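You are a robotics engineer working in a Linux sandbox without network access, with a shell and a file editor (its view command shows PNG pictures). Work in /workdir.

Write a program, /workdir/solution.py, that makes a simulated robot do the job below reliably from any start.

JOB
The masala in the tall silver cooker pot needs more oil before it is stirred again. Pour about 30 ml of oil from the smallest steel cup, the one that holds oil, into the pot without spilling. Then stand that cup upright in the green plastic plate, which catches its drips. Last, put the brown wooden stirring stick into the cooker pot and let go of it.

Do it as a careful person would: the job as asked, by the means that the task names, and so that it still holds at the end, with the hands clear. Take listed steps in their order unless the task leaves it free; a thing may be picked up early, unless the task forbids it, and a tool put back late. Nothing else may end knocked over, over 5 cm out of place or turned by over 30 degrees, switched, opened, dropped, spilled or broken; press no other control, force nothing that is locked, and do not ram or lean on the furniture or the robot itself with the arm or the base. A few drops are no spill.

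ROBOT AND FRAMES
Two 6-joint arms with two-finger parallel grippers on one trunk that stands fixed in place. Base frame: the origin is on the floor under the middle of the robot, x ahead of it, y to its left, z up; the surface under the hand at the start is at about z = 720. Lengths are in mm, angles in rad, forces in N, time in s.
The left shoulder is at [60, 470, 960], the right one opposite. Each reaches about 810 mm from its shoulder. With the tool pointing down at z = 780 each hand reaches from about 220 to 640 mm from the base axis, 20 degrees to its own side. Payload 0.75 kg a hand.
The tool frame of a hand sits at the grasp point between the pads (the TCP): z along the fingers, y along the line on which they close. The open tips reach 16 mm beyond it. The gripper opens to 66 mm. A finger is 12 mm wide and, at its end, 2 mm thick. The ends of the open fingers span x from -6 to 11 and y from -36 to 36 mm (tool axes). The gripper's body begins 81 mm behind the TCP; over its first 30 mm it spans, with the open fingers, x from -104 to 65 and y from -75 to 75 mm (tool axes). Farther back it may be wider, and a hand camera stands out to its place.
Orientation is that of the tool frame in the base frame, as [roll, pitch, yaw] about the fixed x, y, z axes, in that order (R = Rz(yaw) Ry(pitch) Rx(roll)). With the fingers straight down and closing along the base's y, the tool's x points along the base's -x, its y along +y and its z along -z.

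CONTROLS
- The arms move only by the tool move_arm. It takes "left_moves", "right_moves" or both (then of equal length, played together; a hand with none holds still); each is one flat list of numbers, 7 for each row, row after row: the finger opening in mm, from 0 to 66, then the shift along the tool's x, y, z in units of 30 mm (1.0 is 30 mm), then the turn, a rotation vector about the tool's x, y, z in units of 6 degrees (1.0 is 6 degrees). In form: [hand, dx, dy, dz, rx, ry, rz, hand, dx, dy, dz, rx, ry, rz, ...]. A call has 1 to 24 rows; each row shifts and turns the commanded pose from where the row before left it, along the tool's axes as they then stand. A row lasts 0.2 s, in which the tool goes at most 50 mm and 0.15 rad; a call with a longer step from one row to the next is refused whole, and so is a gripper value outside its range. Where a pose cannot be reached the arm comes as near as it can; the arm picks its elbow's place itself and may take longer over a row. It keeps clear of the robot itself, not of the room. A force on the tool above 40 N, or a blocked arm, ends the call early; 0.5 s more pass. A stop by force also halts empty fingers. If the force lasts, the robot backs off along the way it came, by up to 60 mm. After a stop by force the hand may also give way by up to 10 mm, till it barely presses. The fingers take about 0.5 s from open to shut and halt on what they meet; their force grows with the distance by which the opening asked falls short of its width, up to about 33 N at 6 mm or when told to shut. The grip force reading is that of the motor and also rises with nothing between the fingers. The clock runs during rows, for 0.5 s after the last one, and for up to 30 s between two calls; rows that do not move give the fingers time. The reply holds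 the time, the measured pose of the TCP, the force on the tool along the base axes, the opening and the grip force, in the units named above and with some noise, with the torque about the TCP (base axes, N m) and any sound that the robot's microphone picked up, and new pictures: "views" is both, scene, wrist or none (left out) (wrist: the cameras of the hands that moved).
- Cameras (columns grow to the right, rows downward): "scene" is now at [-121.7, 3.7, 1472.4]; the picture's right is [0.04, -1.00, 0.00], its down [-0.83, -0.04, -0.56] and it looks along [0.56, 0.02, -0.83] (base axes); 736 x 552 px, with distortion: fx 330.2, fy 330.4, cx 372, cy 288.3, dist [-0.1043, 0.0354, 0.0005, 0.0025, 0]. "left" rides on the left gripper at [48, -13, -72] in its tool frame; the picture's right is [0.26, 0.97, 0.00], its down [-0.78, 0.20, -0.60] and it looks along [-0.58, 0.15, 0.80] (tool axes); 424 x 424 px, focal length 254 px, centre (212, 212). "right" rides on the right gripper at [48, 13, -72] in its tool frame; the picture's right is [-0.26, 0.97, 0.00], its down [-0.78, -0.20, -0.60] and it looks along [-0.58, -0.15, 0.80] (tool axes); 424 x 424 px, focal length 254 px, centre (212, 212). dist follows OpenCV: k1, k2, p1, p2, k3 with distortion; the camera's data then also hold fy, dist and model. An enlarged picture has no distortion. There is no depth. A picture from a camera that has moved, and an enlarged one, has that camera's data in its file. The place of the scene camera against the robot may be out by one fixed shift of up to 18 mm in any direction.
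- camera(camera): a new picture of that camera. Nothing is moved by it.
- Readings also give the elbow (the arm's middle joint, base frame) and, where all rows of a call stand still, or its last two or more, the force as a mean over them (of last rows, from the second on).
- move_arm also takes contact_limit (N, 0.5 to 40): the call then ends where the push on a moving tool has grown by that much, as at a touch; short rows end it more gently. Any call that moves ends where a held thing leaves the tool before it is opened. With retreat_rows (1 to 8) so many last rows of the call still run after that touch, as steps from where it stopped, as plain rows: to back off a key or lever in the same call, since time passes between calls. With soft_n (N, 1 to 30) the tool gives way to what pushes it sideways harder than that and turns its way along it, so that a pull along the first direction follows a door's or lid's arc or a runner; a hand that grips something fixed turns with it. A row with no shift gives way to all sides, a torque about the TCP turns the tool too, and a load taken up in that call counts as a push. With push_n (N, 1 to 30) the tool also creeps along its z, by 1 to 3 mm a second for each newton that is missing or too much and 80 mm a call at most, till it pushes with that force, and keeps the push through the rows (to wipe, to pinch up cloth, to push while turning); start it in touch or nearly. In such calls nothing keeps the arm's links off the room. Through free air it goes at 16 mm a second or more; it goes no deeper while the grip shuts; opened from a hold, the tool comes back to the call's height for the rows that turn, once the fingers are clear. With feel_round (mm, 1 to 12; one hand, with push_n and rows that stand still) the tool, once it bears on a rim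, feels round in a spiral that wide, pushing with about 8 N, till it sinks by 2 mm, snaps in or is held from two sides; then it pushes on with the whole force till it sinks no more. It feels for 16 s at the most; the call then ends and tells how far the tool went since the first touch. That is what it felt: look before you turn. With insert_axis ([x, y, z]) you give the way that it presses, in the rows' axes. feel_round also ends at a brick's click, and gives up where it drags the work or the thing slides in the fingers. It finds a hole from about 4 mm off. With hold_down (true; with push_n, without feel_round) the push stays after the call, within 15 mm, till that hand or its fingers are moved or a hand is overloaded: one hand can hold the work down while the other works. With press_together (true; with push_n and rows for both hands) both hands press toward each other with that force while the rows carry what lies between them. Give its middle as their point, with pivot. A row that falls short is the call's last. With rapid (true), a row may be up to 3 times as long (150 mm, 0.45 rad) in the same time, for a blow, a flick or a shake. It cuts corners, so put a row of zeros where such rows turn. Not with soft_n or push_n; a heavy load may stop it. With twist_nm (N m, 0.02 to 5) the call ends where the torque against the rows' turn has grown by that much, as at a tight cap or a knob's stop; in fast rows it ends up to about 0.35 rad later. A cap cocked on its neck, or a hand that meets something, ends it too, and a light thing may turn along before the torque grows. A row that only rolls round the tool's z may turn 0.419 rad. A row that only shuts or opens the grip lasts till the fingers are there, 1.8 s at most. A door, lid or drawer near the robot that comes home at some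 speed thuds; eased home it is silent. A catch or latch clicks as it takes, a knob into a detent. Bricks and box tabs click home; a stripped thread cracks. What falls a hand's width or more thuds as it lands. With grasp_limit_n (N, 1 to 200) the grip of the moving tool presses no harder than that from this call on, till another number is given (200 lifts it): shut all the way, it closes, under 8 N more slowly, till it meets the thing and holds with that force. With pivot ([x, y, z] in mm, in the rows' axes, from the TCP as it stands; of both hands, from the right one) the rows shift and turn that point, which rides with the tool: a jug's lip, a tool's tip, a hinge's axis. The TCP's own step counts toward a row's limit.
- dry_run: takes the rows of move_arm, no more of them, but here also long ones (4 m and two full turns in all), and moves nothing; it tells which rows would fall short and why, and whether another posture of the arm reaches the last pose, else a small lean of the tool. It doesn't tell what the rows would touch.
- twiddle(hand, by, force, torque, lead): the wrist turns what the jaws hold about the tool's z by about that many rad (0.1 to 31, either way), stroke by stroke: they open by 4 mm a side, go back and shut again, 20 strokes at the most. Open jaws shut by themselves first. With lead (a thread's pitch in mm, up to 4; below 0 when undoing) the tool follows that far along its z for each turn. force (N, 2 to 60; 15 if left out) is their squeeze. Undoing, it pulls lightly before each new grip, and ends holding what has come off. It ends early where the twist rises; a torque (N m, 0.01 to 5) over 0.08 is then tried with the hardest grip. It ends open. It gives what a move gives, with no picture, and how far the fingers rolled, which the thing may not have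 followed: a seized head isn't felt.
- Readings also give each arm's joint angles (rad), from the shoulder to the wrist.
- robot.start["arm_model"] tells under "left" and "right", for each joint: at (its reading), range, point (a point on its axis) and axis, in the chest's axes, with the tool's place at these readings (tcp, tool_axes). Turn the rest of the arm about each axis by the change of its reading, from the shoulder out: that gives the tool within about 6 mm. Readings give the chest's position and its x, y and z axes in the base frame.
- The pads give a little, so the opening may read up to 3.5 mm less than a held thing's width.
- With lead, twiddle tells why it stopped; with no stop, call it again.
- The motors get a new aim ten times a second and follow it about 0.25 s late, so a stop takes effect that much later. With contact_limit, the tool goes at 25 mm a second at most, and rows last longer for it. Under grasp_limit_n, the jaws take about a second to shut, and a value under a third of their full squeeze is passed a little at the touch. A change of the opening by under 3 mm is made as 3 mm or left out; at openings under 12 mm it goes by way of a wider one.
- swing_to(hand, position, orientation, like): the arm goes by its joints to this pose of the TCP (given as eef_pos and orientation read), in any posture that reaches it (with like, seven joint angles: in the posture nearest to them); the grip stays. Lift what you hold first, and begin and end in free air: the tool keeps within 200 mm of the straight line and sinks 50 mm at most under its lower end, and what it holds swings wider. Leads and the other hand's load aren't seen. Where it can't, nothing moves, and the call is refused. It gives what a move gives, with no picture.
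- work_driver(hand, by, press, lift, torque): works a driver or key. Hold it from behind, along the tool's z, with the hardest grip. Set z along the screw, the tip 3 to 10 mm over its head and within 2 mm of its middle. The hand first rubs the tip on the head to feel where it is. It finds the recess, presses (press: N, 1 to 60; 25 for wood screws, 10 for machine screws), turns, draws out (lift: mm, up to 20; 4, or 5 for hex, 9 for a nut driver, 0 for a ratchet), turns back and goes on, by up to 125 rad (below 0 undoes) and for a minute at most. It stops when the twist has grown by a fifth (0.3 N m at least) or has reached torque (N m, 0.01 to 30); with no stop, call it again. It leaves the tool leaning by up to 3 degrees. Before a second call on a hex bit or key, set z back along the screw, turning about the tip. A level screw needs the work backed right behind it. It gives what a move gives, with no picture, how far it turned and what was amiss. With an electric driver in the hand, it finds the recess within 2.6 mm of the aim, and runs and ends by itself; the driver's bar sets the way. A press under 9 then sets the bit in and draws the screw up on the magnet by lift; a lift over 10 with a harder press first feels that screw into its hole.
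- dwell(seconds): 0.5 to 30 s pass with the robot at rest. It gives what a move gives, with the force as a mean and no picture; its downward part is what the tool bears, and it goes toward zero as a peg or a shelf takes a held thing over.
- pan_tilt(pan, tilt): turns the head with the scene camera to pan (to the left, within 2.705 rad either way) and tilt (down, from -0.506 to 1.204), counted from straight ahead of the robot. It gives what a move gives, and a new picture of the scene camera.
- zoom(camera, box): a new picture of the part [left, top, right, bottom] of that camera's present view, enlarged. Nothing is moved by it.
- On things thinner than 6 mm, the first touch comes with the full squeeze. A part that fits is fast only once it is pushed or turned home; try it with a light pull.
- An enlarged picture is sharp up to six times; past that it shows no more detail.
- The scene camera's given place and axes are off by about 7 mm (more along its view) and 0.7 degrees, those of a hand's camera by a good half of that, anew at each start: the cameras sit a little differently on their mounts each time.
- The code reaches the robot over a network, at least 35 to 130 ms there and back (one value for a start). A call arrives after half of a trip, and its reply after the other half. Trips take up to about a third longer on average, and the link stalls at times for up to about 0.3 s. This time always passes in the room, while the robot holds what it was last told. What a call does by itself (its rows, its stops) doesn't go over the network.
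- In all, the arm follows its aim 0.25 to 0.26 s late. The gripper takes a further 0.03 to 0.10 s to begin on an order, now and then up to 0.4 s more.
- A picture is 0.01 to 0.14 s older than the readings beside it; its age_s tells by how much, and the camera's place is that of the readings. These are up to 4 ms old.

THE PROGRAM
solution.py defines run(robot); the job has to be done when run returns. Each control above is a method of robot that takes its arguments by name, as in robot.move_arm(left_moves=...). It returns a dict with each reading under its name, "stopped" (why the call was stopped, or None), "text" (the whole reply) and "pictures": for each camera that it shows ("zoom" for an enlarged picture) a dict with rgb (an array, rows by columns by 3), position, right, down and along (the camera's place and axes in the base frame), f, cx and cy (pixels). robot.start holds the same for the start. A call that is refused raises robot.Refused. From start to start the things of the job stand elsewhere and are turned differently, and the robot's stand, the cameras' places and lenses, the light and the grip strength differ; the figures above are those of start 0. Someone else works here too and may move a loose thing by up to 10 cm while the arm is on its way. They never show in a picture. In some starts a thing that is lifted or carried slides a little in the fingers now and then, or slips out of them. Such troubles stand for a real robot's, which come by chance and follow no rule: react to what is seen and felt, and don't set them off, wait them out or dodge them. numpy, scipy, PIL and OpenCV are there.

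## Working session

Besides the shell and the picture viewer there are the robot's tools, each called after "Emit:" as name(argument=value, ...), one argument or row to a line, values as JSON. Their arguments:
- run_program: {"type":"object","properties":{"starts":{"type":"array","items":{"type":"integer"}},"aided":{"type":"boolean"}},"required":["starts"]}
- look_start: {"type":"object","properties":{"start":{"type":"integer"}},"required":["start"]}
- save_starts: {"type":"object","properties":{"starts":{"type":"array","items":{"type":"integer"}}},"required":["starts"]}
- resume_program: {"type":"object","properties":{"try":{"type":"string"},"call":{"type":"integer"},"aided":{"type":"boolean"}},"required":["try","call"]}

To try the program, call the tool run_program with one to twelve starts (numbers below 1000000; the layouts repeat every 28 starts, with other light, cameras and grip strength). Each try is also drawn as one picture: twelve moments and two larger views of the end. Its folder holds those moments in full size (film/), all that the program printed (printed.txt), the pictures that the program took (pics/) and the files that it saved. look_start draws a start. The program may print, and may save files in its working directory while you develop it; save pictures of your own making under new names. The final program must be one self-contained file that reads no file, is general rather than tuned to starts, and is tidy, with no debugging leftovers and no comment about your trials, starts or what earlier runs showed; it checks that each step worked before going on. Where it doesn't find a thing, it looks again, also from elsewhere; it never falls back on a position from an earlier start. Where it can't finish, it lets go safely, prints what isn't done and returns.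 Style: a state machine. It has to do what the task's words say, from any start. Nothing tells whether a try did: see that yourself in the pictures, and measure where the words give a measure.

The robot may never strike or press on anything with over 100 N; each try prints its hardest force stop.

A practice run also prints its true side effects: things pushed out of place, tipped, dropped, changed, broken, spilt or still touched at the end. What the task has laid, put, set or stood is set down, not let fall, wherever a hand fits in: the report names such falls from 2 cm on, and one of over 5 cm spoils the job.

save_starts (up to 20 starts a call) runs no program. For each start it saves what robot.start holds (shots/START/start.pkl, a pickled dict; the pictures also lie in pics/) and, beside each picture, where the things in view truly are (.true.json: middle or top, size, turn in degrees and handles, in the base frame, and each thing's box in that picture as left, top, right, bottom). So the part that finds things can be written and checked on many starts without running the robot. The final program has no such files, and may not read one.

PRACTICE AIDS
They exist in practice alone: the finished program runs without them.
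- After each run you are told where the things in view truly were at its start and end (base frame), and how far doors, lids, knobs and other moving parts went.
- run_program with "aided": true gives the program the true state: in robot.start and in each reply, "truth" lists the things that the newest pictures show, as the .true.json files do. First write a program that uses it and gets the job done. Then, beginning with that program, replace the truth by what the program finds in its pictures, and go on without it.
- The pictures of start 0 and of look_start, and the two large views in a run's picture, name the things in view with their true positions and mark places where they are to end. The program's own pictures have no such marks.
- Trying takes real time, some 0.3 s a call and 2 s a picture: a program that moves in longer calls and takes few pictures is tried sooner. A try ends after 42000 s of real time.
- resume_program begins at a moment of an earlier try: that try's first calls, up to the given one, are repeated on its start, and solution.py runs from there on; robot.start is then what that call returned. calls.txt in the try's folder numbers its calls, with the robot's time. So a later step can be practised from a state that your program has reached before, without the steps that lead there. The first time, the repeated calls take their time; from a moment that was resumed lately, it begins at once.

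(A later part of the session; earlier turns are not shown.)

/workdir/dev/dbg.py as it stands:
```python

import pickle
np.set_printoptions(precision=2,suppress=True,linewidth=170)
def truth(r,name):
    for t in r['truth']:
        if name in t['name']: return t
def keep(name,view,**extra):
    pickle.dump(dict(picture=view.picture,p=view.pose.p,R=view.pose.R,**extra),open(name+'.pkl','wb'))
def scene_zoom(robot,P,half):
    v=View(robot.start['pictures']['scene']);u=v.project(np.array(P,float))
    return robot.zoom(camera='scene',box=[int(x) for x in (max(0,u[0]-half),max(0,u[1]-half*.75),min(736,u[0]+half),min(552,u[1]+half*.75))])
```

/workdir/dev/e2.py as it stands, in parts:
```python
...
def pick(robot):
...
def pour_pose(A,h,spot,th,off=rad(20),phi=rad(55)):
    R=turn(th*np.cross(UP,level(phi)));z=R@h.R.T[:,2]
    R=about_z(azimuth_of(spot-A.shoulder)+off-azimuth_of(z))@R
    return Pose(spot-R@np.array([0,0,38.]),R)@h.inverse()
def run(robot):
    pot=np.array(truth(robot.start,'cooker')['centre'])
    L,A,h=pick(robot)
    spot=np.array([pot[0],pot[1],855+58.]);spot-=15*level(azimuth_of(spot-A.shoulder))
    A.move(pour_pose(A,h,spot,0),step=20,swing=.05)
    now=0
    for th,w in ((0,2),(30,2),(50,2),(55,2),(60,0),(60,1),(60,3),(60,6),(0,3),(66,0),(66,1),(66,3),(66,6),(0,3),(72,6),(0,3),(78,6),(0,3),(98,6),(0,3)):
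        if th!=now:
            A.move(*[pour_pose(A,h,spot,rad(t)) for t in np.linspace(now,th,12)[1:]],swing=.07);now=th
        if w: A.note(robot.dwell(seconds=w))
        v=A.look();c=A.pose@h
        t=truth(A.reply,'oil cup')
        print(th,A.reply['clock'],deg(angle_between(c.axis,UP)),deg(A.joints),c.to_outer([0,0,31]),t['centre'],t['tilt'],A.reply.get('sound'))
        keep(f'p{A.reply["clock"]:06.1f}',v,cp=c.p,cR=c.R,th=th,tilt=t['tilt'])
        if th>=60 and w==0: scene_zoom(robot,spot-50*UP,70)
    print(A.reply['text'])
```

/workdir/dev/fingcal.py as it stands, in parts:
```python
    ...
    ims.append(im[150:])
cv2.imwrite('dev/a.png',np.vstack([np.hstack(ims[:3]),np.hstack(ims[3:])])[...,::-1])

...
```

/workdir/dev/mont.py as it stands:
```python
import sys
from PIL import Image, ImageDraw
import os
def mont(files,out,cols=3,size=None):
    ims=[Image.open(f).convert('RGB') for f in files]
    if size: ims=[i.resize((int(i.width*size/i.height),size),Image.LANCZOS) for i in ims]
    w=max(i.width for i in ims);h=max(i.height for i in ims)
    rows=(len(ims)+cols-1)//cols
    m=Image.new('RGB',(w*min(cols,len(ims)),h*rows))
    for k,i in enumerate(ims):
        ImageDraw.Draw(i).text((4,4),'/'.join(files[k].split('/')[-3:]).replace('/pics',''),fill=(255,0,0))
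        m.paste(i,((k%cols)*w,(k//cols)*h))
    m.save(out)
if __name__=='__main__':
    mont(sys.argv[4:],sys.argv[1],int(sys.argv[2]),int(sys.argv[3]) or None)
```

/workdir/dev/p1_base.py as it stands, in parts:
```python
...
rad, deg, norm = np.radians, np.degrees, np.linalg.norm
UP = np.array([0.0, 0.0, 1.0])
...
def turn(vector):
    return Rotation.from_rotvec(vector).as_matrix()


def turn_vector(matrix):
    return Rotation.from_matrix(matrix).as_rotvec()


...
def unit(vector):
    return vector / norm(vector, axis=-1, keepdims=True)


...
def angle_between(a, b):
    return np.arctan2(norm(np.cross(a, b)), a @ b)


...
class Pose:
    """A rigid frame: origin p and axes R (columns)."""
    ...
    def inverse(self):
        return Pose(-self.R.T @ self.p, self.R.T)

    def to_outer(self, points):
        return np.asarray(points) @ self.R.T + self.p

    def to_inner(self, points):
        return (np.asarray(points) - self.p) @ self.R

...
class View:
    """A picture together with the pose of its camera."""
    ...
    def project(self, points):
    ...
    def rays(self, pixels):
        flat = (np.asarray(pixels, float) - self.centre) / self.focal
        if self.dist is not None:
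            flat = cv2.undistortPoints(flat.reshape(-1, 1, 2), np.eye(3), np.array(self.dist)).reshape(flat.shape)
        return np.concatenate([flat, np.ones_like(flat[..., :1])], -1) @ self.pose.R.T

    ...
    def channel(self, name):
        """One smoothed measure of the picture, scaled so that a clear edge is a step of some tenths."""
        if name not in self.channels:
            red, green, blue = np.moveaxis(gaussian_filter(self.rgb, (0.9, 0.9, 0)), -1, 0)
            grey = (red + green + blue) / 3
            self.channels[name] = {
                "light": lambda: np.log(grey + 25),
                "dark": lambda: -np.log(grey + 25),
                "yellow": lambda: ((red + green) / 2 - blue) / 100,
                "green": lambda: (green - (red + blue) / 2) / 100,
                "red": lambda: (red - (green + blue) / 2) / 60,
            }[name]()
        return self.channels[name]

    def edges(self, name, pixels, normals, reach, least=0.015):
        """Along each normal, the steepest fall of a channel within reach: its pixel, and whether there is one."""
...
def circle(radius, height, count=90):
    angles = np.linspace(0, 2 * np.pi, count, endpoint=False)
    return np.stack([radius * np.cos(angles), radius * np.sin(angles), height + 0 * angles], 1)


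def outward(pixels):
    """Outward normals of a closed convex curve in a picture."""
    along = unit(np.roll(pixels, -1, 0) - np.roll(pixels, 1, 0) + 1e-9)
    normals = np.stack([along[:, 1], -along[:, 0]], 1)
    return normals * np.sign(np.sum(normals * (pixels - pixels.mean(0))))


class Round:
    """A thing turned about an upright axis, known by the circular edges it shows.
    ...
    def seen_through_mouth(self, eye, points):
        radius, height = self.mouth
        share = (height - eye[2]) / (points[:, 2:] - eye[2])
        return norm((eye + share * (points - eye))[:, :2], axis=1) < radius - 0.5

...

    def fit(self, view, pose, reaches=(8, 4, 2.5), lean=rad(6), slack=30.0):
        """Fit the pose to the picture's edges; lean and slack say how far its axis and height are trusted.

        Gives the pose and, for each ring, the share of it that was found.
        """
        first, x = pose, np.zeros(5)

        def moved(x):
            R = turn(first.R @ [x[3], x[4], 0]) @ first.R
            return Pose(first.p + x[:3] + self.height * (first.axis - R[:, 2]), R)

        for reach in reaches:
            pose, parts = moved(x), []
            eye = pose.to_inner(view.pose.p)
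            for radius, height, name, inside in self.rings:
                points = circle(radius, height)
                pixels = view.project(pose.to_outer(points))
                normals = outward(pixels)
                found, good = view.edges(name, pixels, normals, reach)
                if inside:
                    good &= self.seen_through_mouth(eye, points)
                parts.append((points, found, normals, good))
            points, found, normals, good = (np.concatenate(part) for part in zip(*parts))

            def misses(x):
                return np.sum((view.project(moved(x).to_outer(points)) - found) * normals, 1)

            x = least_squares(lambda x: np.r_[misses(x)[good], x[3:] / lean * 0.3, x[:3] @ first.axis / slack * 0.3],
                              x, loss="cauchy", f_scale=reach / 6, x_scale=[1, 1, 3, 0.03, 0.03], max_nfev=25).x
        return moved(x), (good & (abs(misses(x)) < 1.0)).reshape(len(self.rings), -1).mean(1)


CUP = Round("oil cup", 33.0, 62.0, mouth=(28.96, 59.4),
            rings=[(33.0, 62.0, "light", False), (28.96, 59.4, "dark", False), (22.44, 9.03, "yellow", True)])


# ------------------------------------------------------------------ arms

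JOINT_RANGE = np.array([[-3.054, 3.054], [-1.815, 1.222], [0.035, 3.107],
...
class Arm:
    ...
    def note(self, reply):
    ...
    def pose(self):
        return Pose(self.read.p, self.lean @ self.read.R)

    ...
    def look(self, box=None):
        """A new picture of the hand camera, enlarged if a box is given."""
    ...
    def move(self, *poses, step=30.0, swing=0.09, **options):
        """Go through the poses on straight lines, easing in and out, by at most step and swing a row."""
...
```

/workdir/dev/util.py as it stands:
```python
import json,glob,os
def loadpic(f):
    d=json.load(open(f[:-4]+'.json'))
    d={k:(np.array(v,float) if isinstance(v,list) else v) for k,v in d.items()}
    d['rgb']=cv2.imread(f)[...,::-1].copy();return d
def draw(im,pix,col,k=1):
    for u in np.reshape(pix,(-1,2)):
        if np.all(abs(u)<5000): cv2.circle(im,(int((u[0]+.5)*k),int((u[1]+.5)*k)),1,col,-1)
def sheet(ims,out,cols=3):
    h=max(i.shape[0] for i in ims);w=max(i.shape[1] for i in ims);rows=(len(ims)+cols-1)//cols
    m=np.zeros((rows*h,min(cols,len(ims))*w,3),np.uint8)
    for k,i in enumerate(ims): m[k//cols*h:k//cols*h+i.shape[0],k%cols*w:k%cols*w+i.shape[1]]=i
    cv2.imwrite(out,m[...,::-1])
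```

Emit:
run_program(
  starts=[0],
  aided=true,
)

```text
start 0: the program ran to its end; ended at 189 s after 91 calls; force stops 0; side effects: oil cup is still touched; picture: runs/007_start0/film.png
truly, at the start (base frame, mm): small oil cup middle [477.0, -335.0, 751.0], turned -169.0 degrees; pressure cooker pot middle [430.0, 0.0, 788.0], turned -90.0 degrees; green plastic plate middle [327.0, -276.0, 729.0], turned 90.0 degrees; wooden stirring stick middle [504.0, 217.0, 724.0], turned 2.0 degrees; blue jar lid middle [648.0, -39.0, 838.0], turned -90.0 degrees
truly, at the end (base frame, mm): small oil cup middle [405.0, -6.0, 882.0], turned -148.0 degrees; pressure cooker pot middle [430.0, 0.0, 788.0], turned -90.0 degrees; green plastic plate middle [327.0, -276.0, 729.0], turned 90.0 degrees; wooden stirring stick middle [504.0, 217.0, 724.0], turned 2.0 degrees; blue jar lid middle [648.0, -39.0, 838.0], turned -90.0 degrees; turmeric jar middle [648.0, -39.0, 781.0], turned -90.0 degrees; eggshell half middle [626.0, 89.0, 732.0], turned 110.0 degrees; eggshell half middle [673.0, 24.0, 732.0], turned 60.0 degrees; eggshell half middle [666.0, 66.0, 732.0], turned 10.0 degrees; soya chunk middle [619.0, -182.0, 728.0], turned -171.0 degrees; soya chunk middle [613.0, -210.0, 729.0], turned -148.0 degrees; soya chunk middle [639.0, -183.0, 727.0], turned 52.0 degrees; black gas knob middle [711.0, 58.0, 795.0], turned to 0.0 degrees (shut 0.0, open 160.0); open soya chunk packet middle [635.0, -196.0, 734.0]; eggshell half middle [673.0, 109.0, 732.0], turned -40.0 degrees; soya chunk middle [639.0, -204.0, 728.0], turned 108.0 degrees
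truly, parts that move: power key slides from 0 (shut) to 2 (open) mm: -0 at the start, -0 to -0 on the way, -0 at the end; black gas knob turns from 0 (shut) to 160 (open) degrees: 0 at the start, 0 to 0 on the way, 0 at the end; plus key slides from 0 (shut) to 2 (open) mm: -0 at the start, -0 to -0 on the way, -0 at the end; minus key slides from 0 (shut) to 2 (open) mm: -0 at the start, -0 to -0 on the way, -0 at the end
2.0, -4.0, 898.0] 63 None
60 61.6 59.75768897043185 [42.8  30.19 88.81 52.02 30.48 22.17] [425.83  -9.65 903.09] [412.0, -5.0, 899.0] 63 None
60 68.3 59.900958868493646 [42.8  30.02 88.92 52.02 30.48 22.17] [426.02  -9.85 904.42] [413.0, -5.0, 900.0] 63 None
0 78.8 0.1356791714990562 [ 43.89  27.9   93.62  53.8   28.3  116.31] [417.89 -10.91 905.15] [408.0, -4.0, 903.0] 3 None
66 86.0 66.31038603701246 [42.23 29.22 90.99 62.8  28.59  5.67] [429.48  -9.09 912.83] [414.0, -4.0, 907.0] 70 None
66 87.8 66.30566841225595 [42.11 29.11 91.1  63.03 28.48  5.61] [429.5   -9.43 912.92] [415.0, -4.0, 908.0] 70 None
66 91.6 66.32897308073304 [42.11 28.99 91.21 63.03 28.48  5.61] [429.47  -9.99 913.24] [415.0, -4.0, 908.0] 70 None
66 98.3 66.4131056407837 [42.11 28.88 91.27 63.03 28.42  5.61] [429.69 -10.43 914.13] [415.0, -5.0, 909.0] 70 None
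0 109.3 0.5049071456477475 [ 44.    28.3   93.22  53.11  28.42 116.71] [418.07 -10.17 902.84] [408.0, -4.0, 901.0] 3 None
72 123.5 72.126608015969 [ 41.83  28.99  93.79  76.2   27.39 -12.78] [429.52  -8.97 913.24] [413.0, -3.0, 907.0] 75 None
0 134.7 0.30513206847295277 [ 43.89  28.02  93.79  53.8   28.19 116.2 ] [417.16 -11.61 903.59] [407.0, -5.0, 902.0] 3 None
78 149.1 78.11941518562534 [ 41.42  28.99  96.2   90.18  27.79 -31.4 ] [430.69  -8.24 915.16] [412.0, -1.0, 909.0] 81 None
0 160.7 0.34936350016529427 [ 43.89  27.9   94.08  54.32  28.07 115.28] [416.15 -12.05 902.5 ] [406.0, -5.0, 901.0] 3 None
98 176.3 99.91288243279213 [ 40.62  29.91 103.08 128.    40.79 -81.47] [431.06  -6.63 935.65] [407.0, 4.0, 928.0] 103 None
0 188.9 2.1039733373783926 [ 43.89  30.02  93.68  54.09  28.3  115.68] [415.15 -12.18 884.13] [405.0, -6.0, 882.0] 2 None
clock: 188.9
left_eef_pos: [309.1, 471.5, 1059.4]
left_orientation: [-3.124, -0.002, -3.141]
left_force: [-0.6, 0.7, -0.5]
left_mean force: [0.15, -0.09, 0.1]
left_moment: [0.02, 0.0, 0.0]
left_opening: 65.9
left_gripper_force: 0.1
left_joint angles: [-0.021, -0.361, 0.0, 1.941, 0.017, 1.566, -0.021]
left_elbow: [9.8, 469.1, 1262.1]
right_eef_pos: [415.0, -21.7, 879.9]
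right_orientation: [-2.946, -0.745, 1.07]
right_force: [12.0, 10.9, -7.1]
right_mean force: [13.03, 12.38, -6.09]
right_moment: [-0.11, 0.17, 0.33]
right_opening: 51.4
right_gripper_force: 32.0
right_joint angles: [0.766, 0.524, 0.0, 1.635, 0.944, 0.494, 2.019]
right_elbow: [205.0, -330.0, 1190.2]
chest position: [0.1, 0.0, 960.0]
chest axes: [[1.0, 0.0, 0.0], [0.0, 1.0, 0.0], [0.0, 0.0, 1.0]]
head pan, tilt: [0.044, 0.981]
```

```bash
cd /workdir; head -22 runs/007_start0/printed.txt; python3 - <<'E'
import glob,pickle,cv2,numpy as np
exec(open('dev/util.py').read())
ims=[]
for f in sorted(glob.glob('runs/007_start0/p0*.pkl')):
    d=pickle.load(open(f,'rb'));im=cv2.resize(d['picture']['rgb'],(360,360),interpolation=cv2.INTER_AREA)
    cv2.putText(im,f"{f[-10:-4]} th{d['th']} true{d['tilt']}",(4,350),0,.5,(255,0,0));ims.append(im)
sheet(ims,'dev/a.png',5)
E
python3 dev/mont.py dev/b.png 2 480 runs/007_start0/pics/*zoom.png
```

```text
0 150 cup [ 480.93 -345.93  719.73] [0.98 0.9  1.  ] lean [-6.74 -2.39  0.  ] rel [  4.11  12.56 149.34] q [  6.47   7.91 124.1   60.39  27.79  90.99] [ 0.3 -1.7  4.1]
25 55 cup [ 488.83 -352.45  720.59] [0.86 0.92 0.84] lean [-5.11 -2.64  0.  ] rel [-26.54  13.03  53.67] q [ -1.72  23.72 128.51  91.79  34.09  51.8 ] [2.7 0.9 4.5]
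28 10 cup [ 490.92 -349.39  722.39] [0.16 0.23 0.47] lean [-7.62 -3.45  0.  ] rel [-32.18   3.22   7.  ] q [ -2.41  32.09 125.99  98.61  33.52  41.6 ] [ 11.1  -0.4 -10.3]
14 0 cup [ 490.19 -345.68  721.82] [0.16 0.22 0.53] lean [-7.87 -3.74  0.  ] rel [-15.83   0.4   -0.78] q [ -1.09  35.41 122.21  98.09  35.12  44.58] [-3.3 -0.7  3.8]
0 0 cup [ 487.55 -341.83  720.99] [0.77 0.84 1.  ] lean [-4.69 -2.94  0.  ] rel [-0.63 -0.93 -0.15] q [  0.97  36.38 119.98  98.49  34.61  46.58] [-0.4  0.6  2.3]
None 51.8
0 38.1 2.114216779576993 [ 44.12  26.7   93.39  50.19  27.67 118.72] [420.22 -12.1  915.49] [411.0, -5.0, 914.0] 5 None
30 44.5 29.741483325171316 [43.89 31.11 82.1  30.42 40.51 90.7 ] [423.86 -13.36 906.76] [416.0, -9.0, 905.0] 32 None
50 50.1 49.60598369887849 [43.32 31.28 83.59 38.79 36.1  48.19] [426.87  -8.79 906.16] [416.0, -4.0, 903.0] 53 None
55 54.3 54.03699640688623 [43.2  31.28 86.12 42.97 33.12 37.3 ] [426.35 -10.77 897.66] [415.0, -6.0, 894.0] 57 None
60 55.8 59.68510602951 [42.91 30.42 88.58 51.8  30.6  22.4 ] [425.51  -8.8  902.33] [412.0, -4.0, 898.0] 63 None
60 57.8 59.69918732186216 [42.8  30.42 88.69 51.91 30.6  22.29] [425.55  -9.13 902.53] [412.0, -4.0, 898.0] 63 None
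60 61.6 59.75768897043185 [42.8  30.19 88.81 52.02 30.48 22.17] [425.83  -9.65 903.09] [412.0, -5.0, 899.0] 63 None
60 68.3 59.900958868493646 [42.8  30.02 88.92 52.02 30.48 22.17] [426.02  -9.85 904.42] [413.0, -5.0, 900.0] 63 None
0 78.8 0.1356791714990562 [ 43.89  27.9   93.62  53.8   28.3  116.31] [417.89 -10.91 905.15] [408.0, -4.0, 903.0] 3 None
66 86.0 66.31038603701246 [42.23 29.22 90.99 62.8  28.59  5.67] [429.48  -9.09 912.83] [414.0, -4.0, 907.0] 70 None
66 87.8 66.30566841225595 [42.11 29.11 91.1  63.03 28.48  5.61] [429.5   -9.43 912.92] [415.0, -4.0, 908.0] 70 None
66 91.6 66.32897308073304 [42.11 28.99 91.21 63.03 28.48  5.61] [429.47  -9.99 913.24] [415.0, -4.0, 908.0] 70 None
66 98.3 66.4131056407837 [42.11 28.88 91.27 63.03 28.42  5.61] [429.69 -10.43 914.13] [415.0, -5.0, 909.0] 70 None
0 109.3 0.5049071456477475 [ 44.    28.3   93.22  53.11  28.42 116.71] [418.07 -10.17 902.84] [408.0, -4.0, 901.0] 3 None
72 123.5 72.126608015969 [ 41.83  28.99  93.79  76.2   27.39 -12.78] [429.52  -8.97 913.24] [413.0, -3.0, 907.0] 75 None
0 134.7 0.30513206847295277 [ 43.89  28.02  93.79  53.8   28.19 116.2 ] [417.16 -11.61 903.59] [407.0, -5.0, 902.0] 3 None
```

View /workdir/dev/a.png

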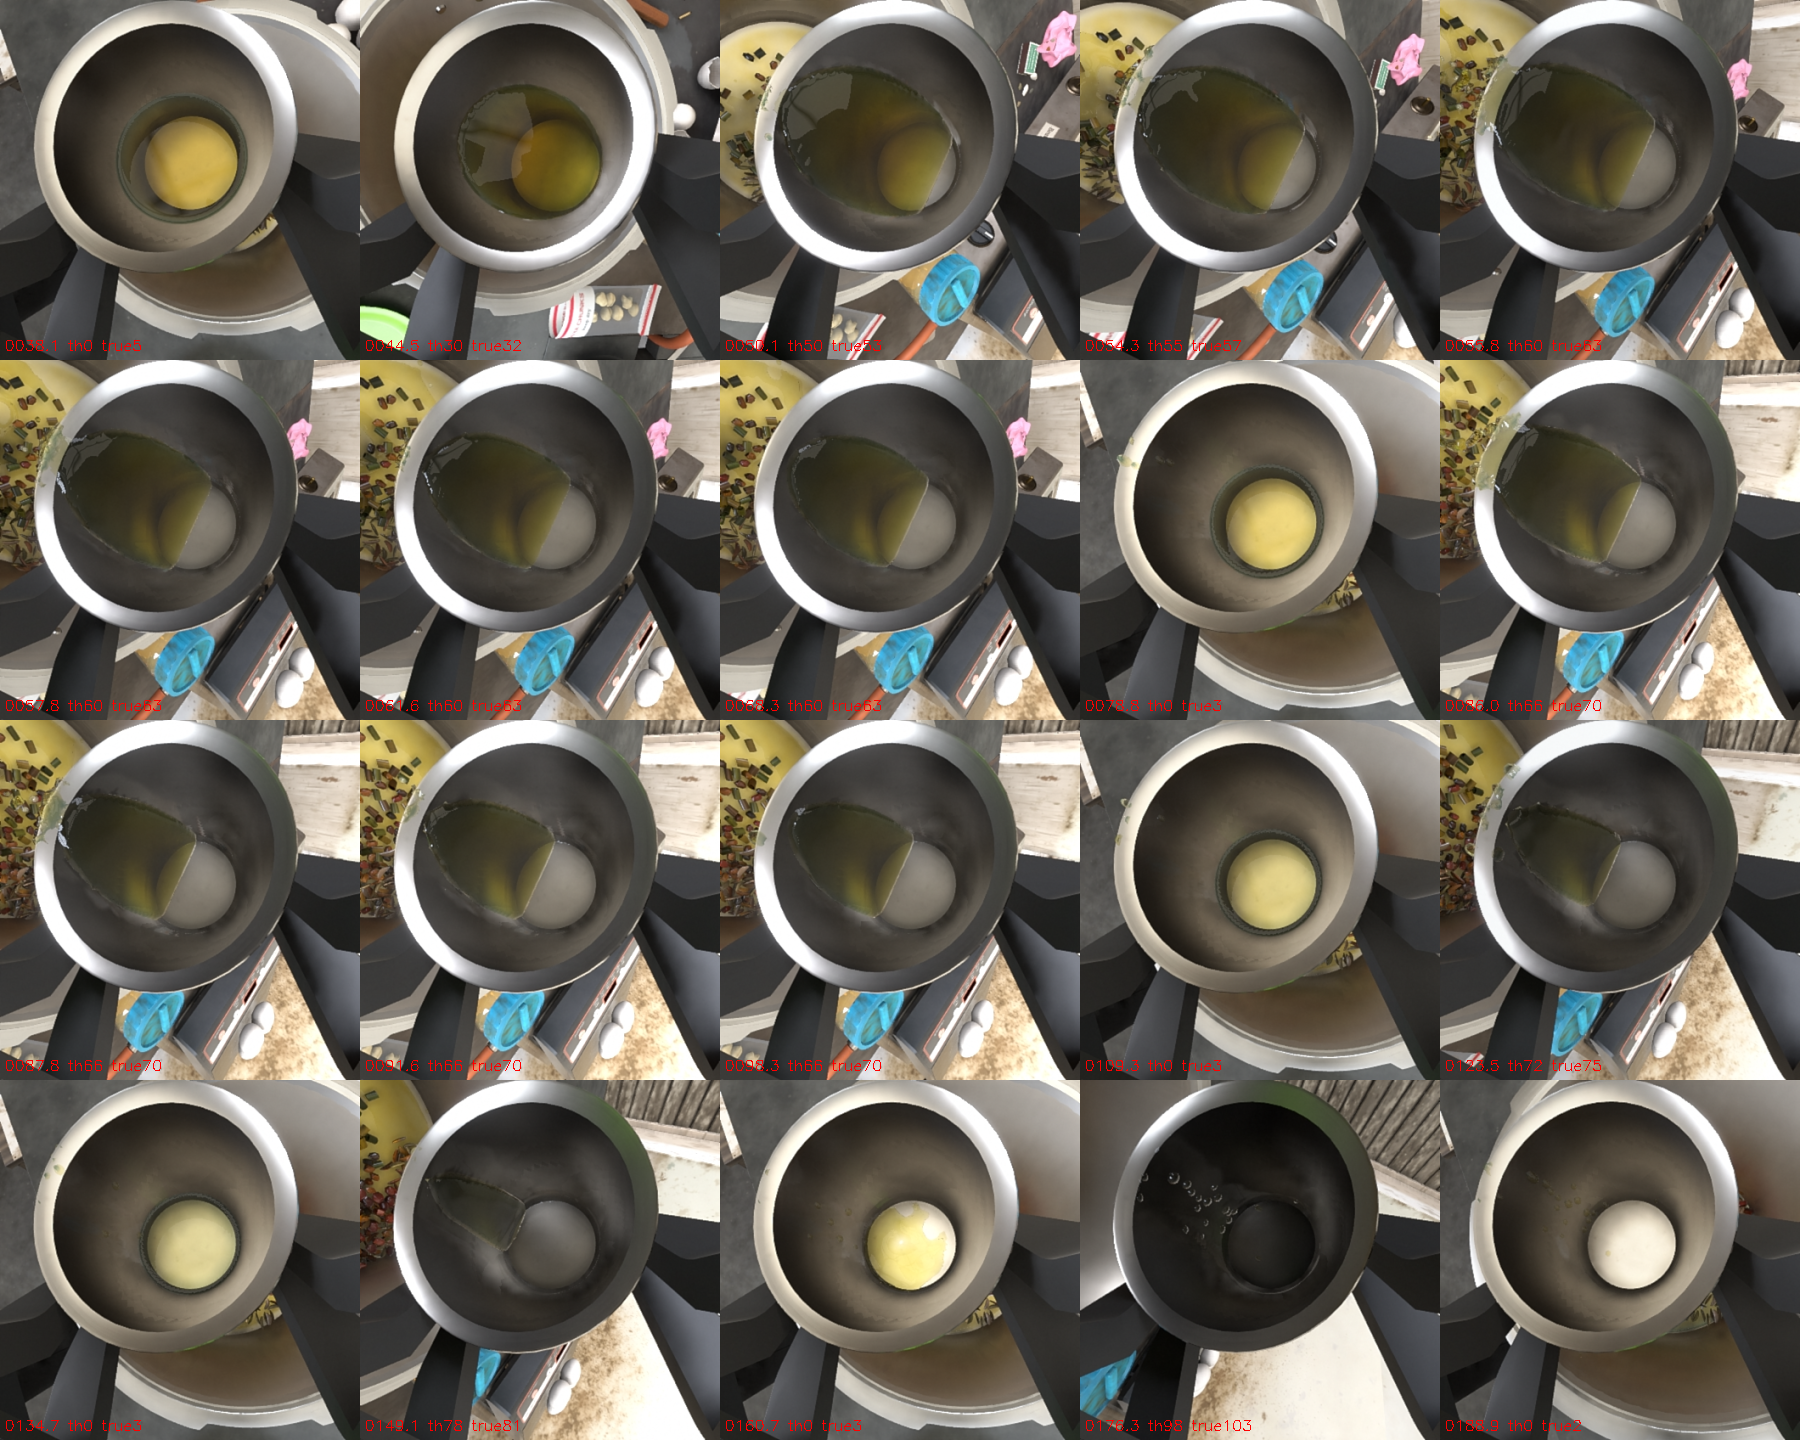

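View /workdir/dev/b.png

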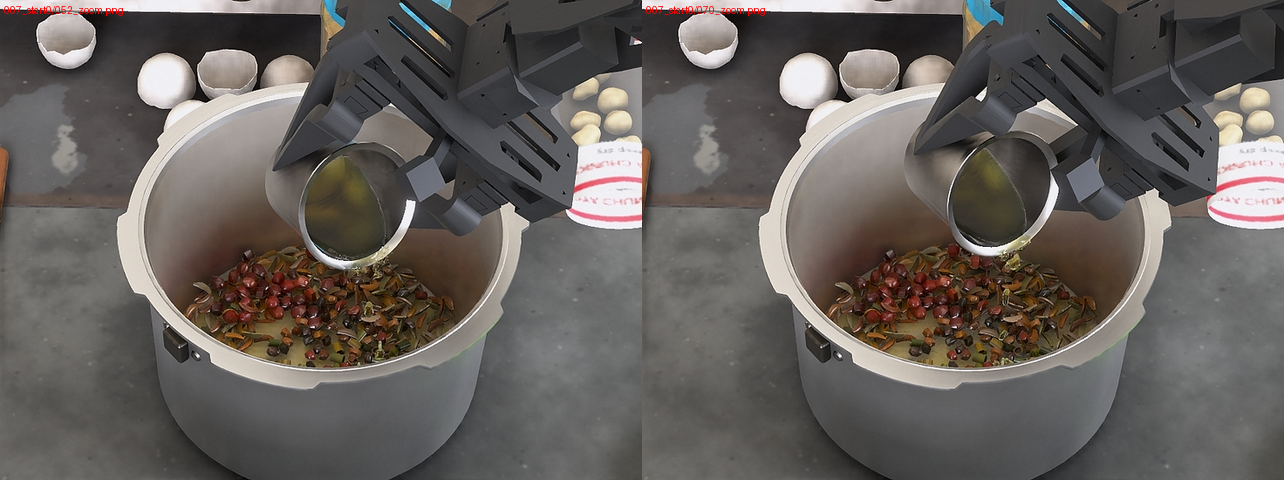

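```bash
cd /workdir; cat > dev/ring1.py <<'E'
for f in ('p1_base','dbg','util'): exec(open(f'dev/{f}.py').read())
rows=[]
for f in sorted(glob.glob('runs/007_start0/p0*.pkl')):
    d=pickle.load(open(f,'rb'))
    if d['th']: continue
    v=View(d['picture'],Pose(d['p'],d['R']));c=Pose(d['cp'],d['cR'])
    c2,sh=CUP.fit(v,c,reaches=(6,3,2.5));print(f,(c.inverse()@c2).p,deg(turn_vector(c.R.T@c2.R)),sh)
    hs=np.arange(40,-2,-.2)
    P=np.stack([circle(26.28+.084*(h-27.5),h,500) for h in hs]);u=v.project(c.to_outer(P)).astype(np.float32)
    im=cv2.remap(v.rgb,u,None,cv2.INTER_CUBIC)
    a=np.clip(255*(np.clip(im,0,255)/170)**.8,0,255).astype(np.uint8)
    g=gaussian_filter(im,(2,1,0));b=np.clip(128+1500*(g[...,1]-g[...,0])/(g.mean(2)+15),0,255).astype(np.uint8)
    y=np.clip(60+600*(g[...,1]-g[...,2])/(g.mean(2)+15),0,255).astype(np.uint8)
    r=np.hstack([a,np.dstack([b]*3),np.dstack([y]*3)])
    for h in (10,20,30): r[int((40-h)*5),::6]=(255,0,0)
    rows.append(r)
cv2.imwrite('dev/a.png',np.vstack(rows)[...,::-1])
E
python3 dev/ring1.py
```

```text
runs/007_start0/p0038.1.pkl [ 0.17 -0.49  0.06] [-0.56 -0.28 -0.  ] [0.77 0.81 1.  ]
runs/007_start0/p0078.8.pkl [0.08 0.07 0.04] [ 0.21 -0.09  0.  ] [0.83 0.81 0.43]
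runs/007_start0/p0109.3.pkl [0.14 0.15 0.09] [ 0.35 -0.14  0.  ] [0.87 0.81 0.36]
runs/007_start0/p0134.7.pkl [0.17 0.2  0.14] [ 0.44 -0.13  0.  ] [0.83 0.81 0.3 ]
runs/007_start0/p0160.7.pkl [0.15 0.18 0.24] [ 0.46 -0.04  0.  ] [0.86 0.81 0.29]
runs/007_start0/p0188.9.pkl [0.34 0.3  0.33] [ 0.65 -0.19  0.  ] [0.64 0.81 0.3 ]
```

View /workdir/dev/a.png

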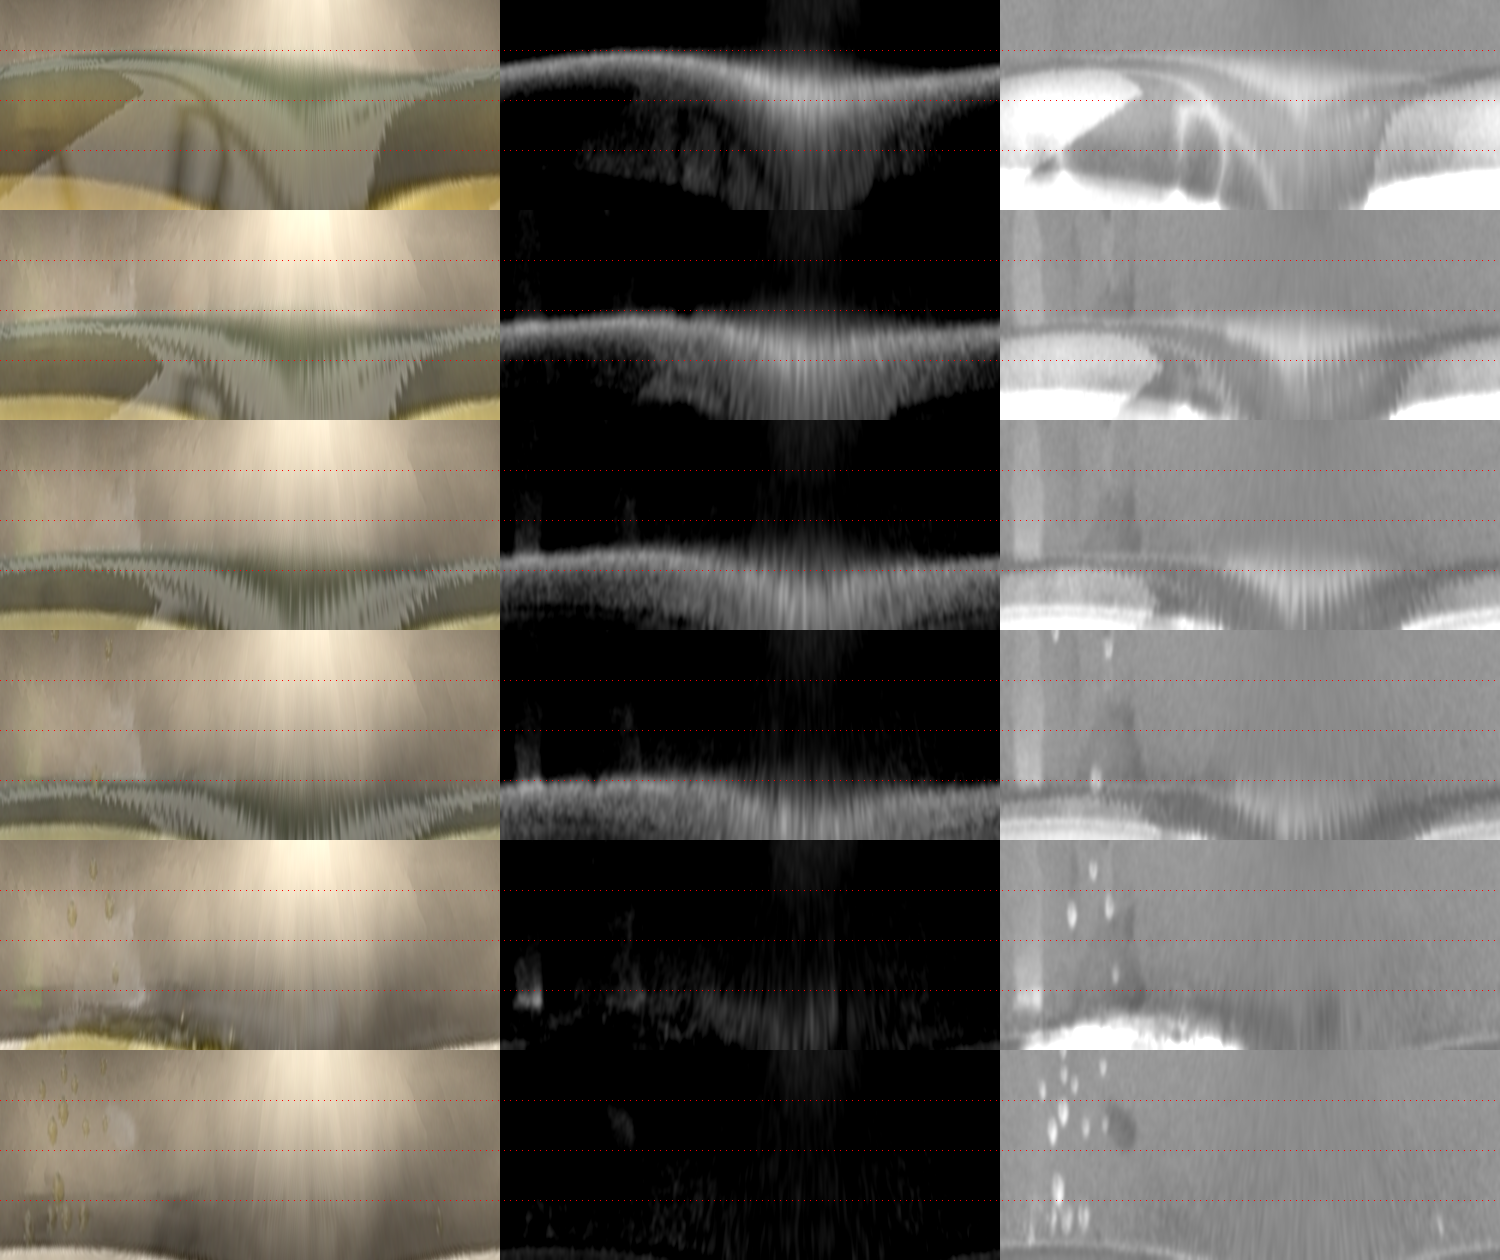

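```bash
cd /workdir; cat > dev/side.py <<'E'
for f in ('p1_base','dbg','util'): exec(open(f'dev/{f}.py').read())
p,R,pic=pickle.load(open('runs/005_start0/s1.pkl','rb'))
v=View(pic);k=424/760
# hand-picked points (760 px view): flange outer edge, and the two sides of the body
fl=np.array([(65,540),(120,528),(200,520),(290,519),(360,525),(410,537),(435,557),(420,576),(370,595),(300,608),(200,619),(120,621),(55,619)])*k-.5
def side(a,b,sgn):
    u=np.linspace(a,b,25)*k;t=unit(u[-1]-u[0]);n=np.tile([t[1],-t[0]],(25,1))*sgn
    out=[]
    for ch in ('light','dark'):
        q,ok=v.edges(ch,u,n,3,least=.01);out.append((ok.sum(),q[ok]))
    return max(out,key=lambda x:x[0])[1]
Lp=side((20,215),(6,450),1);Rp=side((352,215),(409,525),1)
def mk(x): return Pose(x[:3],turn([x[3],x[4],0]))
def dist_axis(c,q):
    d=unit(v.rays(q)@c.R);o=c.to_inner(v.pose.p);t=-(d[:,:2]@o[:2])/(d[:,:2]**2).sum(1);P=o+d*t[:,None];return norm(P[:,:2],axis=1),P[:,2]
def res(x):
    c=mk(x);u=v.project(c.to_outer(circle(33,61.7,2000)));a=norm(u[None]-fl[:,None],axis=2).min(1)
    out=[a]
    for q in (Lp,Rp):
        r,h=dist_axis(c,q);out.append((r-x[5]-x[6]*(h-30))*4)
    return np.concatenate(out)
s=least_squares(res,[477,-340,720,0,0,28,.06],loss='soft_l1',x_scale='jac');print(s.x[:5],s.x[5],round(s.x[6],4),np.median(abs(s.fun)))
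c=mk(s.x)
for q in (Lp,Rp): print(np.array(dist_axis(c,q))[:,::3])
im=cv2.resize(pic['rgb'],None,fx=2,fy=2,interpolation=cv2.INTER_CUBIC)
for r,h in ((33,61.7),(28.96,59.4),(23,0),(s.x[5]+s.x[6]*-26,4)): draw(im,v.project(c.to_outer(circle(r,h,90))),(255,0,0),2)
draw(im,np.vstack([Lp,Rp]),(0,255,255),2);cv2.imwrite('dev/a.png',im[80:720,:560,::-1])
E
python3 dev/side.py
```

```text
[ 474.4  -360.23  715.56    0.08   -0.02] 27.889782650198285 0.0743 0.20129621243086504
[[25.87 26.3  26.63 27.01 27.37 27.75 28.05 28.37 28.62]
 [ 3.47  8.52 13.48 18.37 23.19 27.95 32.63 37.24 41.79]]
[[25.94 26.5  28.33 28.74 29.28 29.76]
 [ 4.63 11.56 35.92 42.3  48.56 54.71]]
```

View /workdir/dev/a.png

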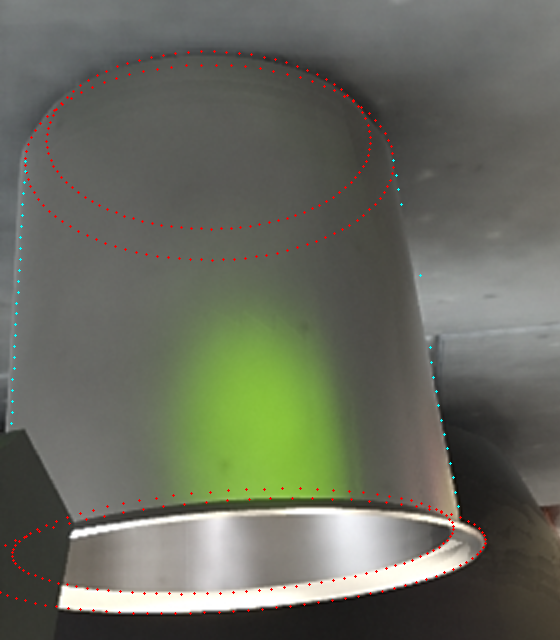

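```bash
cd /workdir; python3 - <<'E'
s=open('dev/p1_base.py').read()
s=s.replace('''                "red": lambda''','''                "olive": lambda: 2 * (green - red) / (grey + 15),
                "red": lambda''')
old=s[s.index("    def fit(self, view, pose"):s.index("CUP = Round(")]
new='''    def fit(self, view, pose, reaches=(8, 4, 2.5), lean=rad(6), slack=30.0):
        """Fit the pose to the picture's edges; lean and slack say how far its axis and height are trusted.

        An inside ring may seem larger or smaller, as it does under oil.
        Gives the pose and, for each ring, the share of it that was found.
        """
        first, x = pose, np.zeros(6)
        points = np.vstack([circle(radius, height) for radius, height, _, _ in self.rings])
        inside = np.repeat([ring[3] for ring in self.rings], len(points) // len(self.rings))

        def moved(x):
            R = turn(first.R @ [x[3], x[4], 0]) @ first.R
            return Pose(first.p + x[:3] + self.height * (first.axis - R[:, 2]), R)

        def outline(x):
            return view.project(moved(x).to_outer(points + np.outer(inside, x[5] * UP)))

        for reach in reaches:
            parts = []
            for ring, pixels in zip(self.rings, np.split(outline(x), len(self.rings))):
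                normals = outward(pixels)
                parts.append((normals, *view.edges(ring[2], pixels, normals, reach)))
            normals, found, good = (np.concatenate(part) for part in zip(*parts))
            if inside.any():
                good &= ~inside | self.seen_through_mouth(moved(x).to_inner(view.pose.p), points)

            def misses(x):
                return np.sum((outline(x) - found) * normals, 1)

            def doubts(x):
                return 0.3 * np.r_[x[3:5] / lean, x[:3] @ first.axis / slack, x[5] / 3]

            x = least_squares(lambda x: np.r_[misses(x)[good], doubts(x)], x, loss="cauchy", f_scale=reach / 6,
                              x_scale=[1, 1, 3, 0.03, 0.03, 3], max_nfev=25).x
        return moved(x), (good & (abs(misses(x)) < 1.0)).reshape(len(self.rings), -1).mean(1)


'''
s=s.replace(old,new).replace('(22.44, 9.03, "yellow", True)','(22.44, 7.0, "yellow", True)')
open('dev/p1_base.py','w').write(s)
E
cat > dev/p2_oil.py <<'E'


# ------------------------------------------------------------------ oil

CUP_FLOOR, MENISCUS = 1.2, 1.3


def cup_wall(height):
    """The cup's inner radius."""
    return 26.35 + 0.076 * (height - 27.5)


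def oil_below(surface, tilt=0.0):
    """Millilitres in the cup under a plane that meets its axis at that height, the cup being tilted."""
    heights = np.arange(CUP_FLOOR + 0.05, CUP.mouth[1], 0.1)
    radius = cup_wall(heights) + 0.2
    edge = np.clip((heights - surface) / (np.tan(tilt) + 1e-6) / radius, -1, 1)
    return np.sum(radius ** 2 * (np.arccos(edge) - edge * np.sqrt(1 - edge ** 2))) * 0.1 / 1000


def oil_kept(tilt):
    """Millilitres that stay in the cup at a tilt."""
    radius, height = CUP.mouth
    return oil_below(height - radius * np.tan(tilt) + 0.8 / np.cos(tilt), tilt)


def read_oil(view, cup):
    """From the ring where the oil meets the upright cup's wall: millilitres, the true vertical, the share found."""
    angles = np.linspace(0, 2 * np.pi, 120, endpoint=False)
    around = np.stack([np.cos(angles), np.sin(angles)], 1)

    def wall_points(heights):
        return np.concatenate([around * cup_wall(heights)[..., None], heights[..., None]], -1)

    def ring(x):
        return wall_points(x[0] + around @ x[1:] * cup_wall(x[0]))

    heights = np.arange(0, 52, 0.5)
    pixels = view.project(cup.to_outer(wall_points(np.outer(heights, np.ones(len(angles))))))
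    normals = outward(pixels[len(heights) // 2])
    inner, outer = (map_coordinates(view.channel("olive"), np.moveaxis(pixels + k * normals, -1, 0)[::-1], order=1)
                    for k in (-1.2, 1.2))
    fall = np.clip(inner - outer, -0.1, 0.1)
    expected = (cup.R.T @ UP)[:2] * -1
    best_score, x = -np.inf, None
    for slope in np.stack(np.meshgrid(*[np.arange(-0.12, 0.121, 0.02)] * 2), -1).reshape(-1, 2) + expected:
        rows = np.arange(len(heights))[:, None] + np.rint(around @ slope * 26 / 0.5).astype(int)
        score = fall[np.clip(rows, 0, len(heights) - 1), np.arange(len(angles))].mean(1)
        if score.max() > best_score:
            best_score, x = score.max(), np.r_[heights[score.argmax()], slope]
    for reach in (3, 2):
        found, good = view.edges("olive", view.project(cup.to_outer(ring(x))), normals, reach, least=0.012)
        good &= CUP.seen_through_mouth(cup.to_inner(view.pose.p), ring(x))

        def misses(x):
            return np.sum((view.project(cup.to_outer(ring(x))) - found) * normals, 1)

        x = least_squares(lambda x: np.r_[misses(x)[good], x[1:] - expected], x,
                          loss="cauchy", f_scale=0.5, x_scale=[1, 0.04, 0.04]).x
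    share = np.mean(good & (abs(misses(x)) < 1))
    return oil_below(x[0] - MENISCUS), cup.R @ unit(np.r_[-x[1:], 1]), share
E
cat > dev/ring2.py <<'E'
for f in ('p1_base','p2_oil','dbg','util'): exec(open(f'dev/{f}.py').read())
for f in sorted(glob.glob('runs/007_start0/p0*.pkl'))+glob.glob('runs/006_start0/h*.pkl'):
    d=pickle.load(open(f,'rb'))
    if d.get('th'): continue
    v=View(d['picture'],Pose(d['p'],d['R']));c=Pose(d['cp'],d['cR'])
    c2,sh=CUP.fit(v,c,reaches=(6,3,2.5));ml,up,s=read_oil(v,c2)
    print(f,(c.inverse()@c2).p,deg(turn_vector(c.R.T@c2.R)),sh,'ml %.1f'%ml,deg(up[:2]),'share %.2f'%s,'tilt %.1f'%deg(angle_between(up,c2.axis)),d.get('tilt'))
print([(t,round(float(oil_kept(rad(t))),1)) for t in (40,45,50,53,57,63,70,75,81,85)])
E
python3 dev/ring2.py
python3 - <<'E'
s=open('/workdir/dev/e2.py').read()
s=s[:s.index('def run(')]+'''
def gauge(A,h):
    v=A.look();c,sh=CUP.fit(v,A.pose@h,reaches=(6,3,2.5));ml,up,s=read_oil(v,c)
    print('ml %.1f'%ml,deg(up[:2]),s,sh);return ml
def run(robot):
    L,A,h=pick(robot)
    gauge(A,h)
    spot=np.array([420,-190,830.])
    A.move(pour_pose(A,h,spot+[0,-30,60],0),step=20,swing=.05)
    spot=np.array([440,-200,870.])
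    gauge(A,h)
    A.move(*[pour_pose(A,h,spot,rad(t)) for t in np.linspace(0,66,12)[1:]],swing=.07)
    A.note(robot.dwell(seconds=5));print(truth(A.reply,'oil cup'))
    A.move(*[pour_pose(A,h,spot,rad(t)) for t in np.linspace(66,0,12)[1:]],swing=.07)
    A.note(robot.dwell(seconds=2))
    gauge(A,h)
'''
open('/workdir/dev/e3.py','w').write(s)
E
cat dev/p1_base.py dev/p2_oil.py dev/dbg.py dev/e3.py > solution.py
```

```text
runs/007_start0/p0038.1.pkl [ 0.16 -0.49  0.06] [-0.56 -0.27 -0.  ] [0.77 0.81 1.  ] ml 49.8 [ 4.39 -1.24] share 1.00 tilt 7.2 5
runs/007_start0/p0078.8.pkl [ 0.09 -0.05  0.06] [ 0.06 -0.12 -0.  ] [0.82 0.81 1.  ] ml 28.9 [ 3.7  -1.11] share 0.99 tilt 3.8 3
runs/007_start0/p0109.3.pkl [0.09 0.06 0.11] [ 0.24 -0.09  0.  ] [0.86 0.81 1.  ] ml 18.9 [ 3.71 -1.04] share 1.00 tilt 3.7 3
runs/007_start0/p0134.7.pkl [0.12 0.13 0.16] [ 0.36 -0.06 -0.  ] [0.84 0.81 1.  ] ml 11.8 [ 3.38 -0.61] share 0.98 tilt 3.0 3
runs/007_start0/p0160.7.pkl [0.03 0.13 0.27] [0.39 0.11 0.  ] [0.84 0.81 0.86] ml 11.0 [ 2.64 -1.1 ] share 0.33 tilt 2.7 3
runs/007_start0/p0188.9.pkl [0.23 0.13 0.37] [ 0.43 -0.06 -0.  ] [0.64 0.81 1.  ] ml 18.1 [-2.17  7.51] share 0.05 tilt 7.4 2
runs/006_start0/h0.pkl [-0.02 -0.47  0.19] [-0.57  0.    0.  ] [0.82 0.89 1.  ] ml 50.7 [-0.26  0.12] share 1.00 tilt 0.6 None
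runs/006_start0/h1.pkl [-0.01 -0.49  0.19] [-0.58  0.01 -0.  ] [0.82 0.89 1.  ] ml 50.4 [-0.4  -0.92] share 1.00 tilt 2.2 None
[(40, 75.3), (45, 65.4), (50, 54.2), (53, 47.4), (57, 38.8), (63, 27.2), (70, 16.0), (75, 9.5), (81, 3.4), (85, 0.7)]
```

Emit:
run_program(
  starts=[0],
  aided=true,
)

```text
start 0: the program ran to its end; ended at 60 s after 44 calls; force stops 0; side effects: spilled 28 ml or g; oil cup is still touched; something was spilt; picture: runs/008_start0/film.png
truly, at the start (base frame, mm): small oil cup middle [477.0, -335.0, 751.0], turned -169.0 degrees; pressure cooker pot middle [430.0, 0.0, 788.0], turned -90.0 degrees; green plastic plate middle [327.0, -276.0, 729.0], turned 90.0 degrees; wooden stirring stick middle [504.0, 217.0, 724.0], turned 2.0 degrees; blue jar lid middle [648.0, -39.0, 838.0], turned -90.0 degrees
truly, at the end (base frame, mm): small oil cup middle [425.0, -189.0, 848.0], turned -158.0 degrees; pressure cooker pot middle [430.0, 0.0, 788.0], turned -90.0 degrees; green plastic plate middle [327.0, -276.0, 729.0], turned 90.0 degrees; wooden stirring stick middle [504.0, 217.0, 724.0], turned 2.0 degrees; open soya chunk packet middle [635.0, -196.0, 734.0]; soya chunk middle [657.0, -202.0, 729.0], turned 11.0 degrees; blue jar lid middle [648.0, -39.0, 838.0], turned -90.0 degrees; turmeric jar middle [648.0, -39.0, 781.0], turned -90.0 degrees; aluminium cover plate middle [658.0, -365.0, 801.0], turned -90.0 degrees; black iron pot middle [658.0, -365.0, 764.0], turned -90.0 degrees; eggshell half middle [673.0, 24.0, 732.0], turned 60.0 degrees; eggshell half middle [626.0, 89.0, 732.0], turned 110.0 degrees; eggshell half middle [666.0, 66.0, 732.0], turned 10.0 degrees; gas hose middle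 [752.0, -247.0, 651.0]; power key middle [744.0, 3.0, 898.0], slid to -0.0 (shut 0.0, open 2.0); black gas knob middle [711.0, 58.0, 795.0], turned to 0.0 degrees (shut 0.0, open 160.0)
truly, parts that move: power key slides from 0 (shut) to 2 (open) mm: -0 at the start, -0 to -0 on the way, -0 at the end; black gas knob turns from 0 (shut) to 160 (open) degrees: 0 at the start, 0 to 0 on the way, 0 at the end
0 150 cup [ 480.57 -345.59  720.23] [0.97 0.91 1.  ] lean [-6.66 -2.34  0.  ] rel [  4.59  13.69 148.43] q [  6.59   8.02 123.7   58.9   28.3   92.19] [-9.1 -1.2  0.2]
25 55 cup [ 488.86 -352.53  720.35] [0.81 0.9  0.82] lean [-5.12 -2.56  0.  ] rel [-26.97  13.89  54.18] q [ -1.78  23.61 128.57  91.5   34.32  52.08] [0.6 1.  4.5]
28 10 cup [ 491.47 -346.28  720.23] [0.4  0.52 0.56] lean [-4.69 -2.55  0.  ] rel [-34.95   1.37   8.46] q [ -2.58  32.31 125.99  99.12  33.8   40.91] [ 6.2  0.5 -5.8]
14 0 cup [ 488.53 -344.23  720.01] [0.7  0.68 1.  ] lean [-4.69 -2.62  0.  ] rel [-12.84  -1.28  -0.37] q [  0.57  34.72 122.9  101.53  32.03  41.48] [-10.7  -2.1   8.7]
0 0 cup [ 486.42 -343.59  720.39] [0.82 1.   1.  ] lean [-4.62 -2.73  0.  ] rel [-0.69  3.04 -2.79] q [  2.69  35.52 121.58 102.1   31.11  42.97] [-0.9  0.7 -4.1]
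None 51.1
ml 50.4 [-0.79 -2.63] 1.0 [0.76 0.94 1.  ]
ml 50.2 [ 1.54 -2.02] 1.0 [0.54 0.88 1.  ]
{'name': 'small oil cup', 'centre': [432.0, -189.0, 860.0], 'size': [66.0, 66.0, 62.0], 'yaw': -72.0, 'tilt': 68, 'foot_top_z': [814.0, 905.0]}
ml 22.2 [ 1.05 -1.28] 1.0 [0.63 0.87 1.  ]
```

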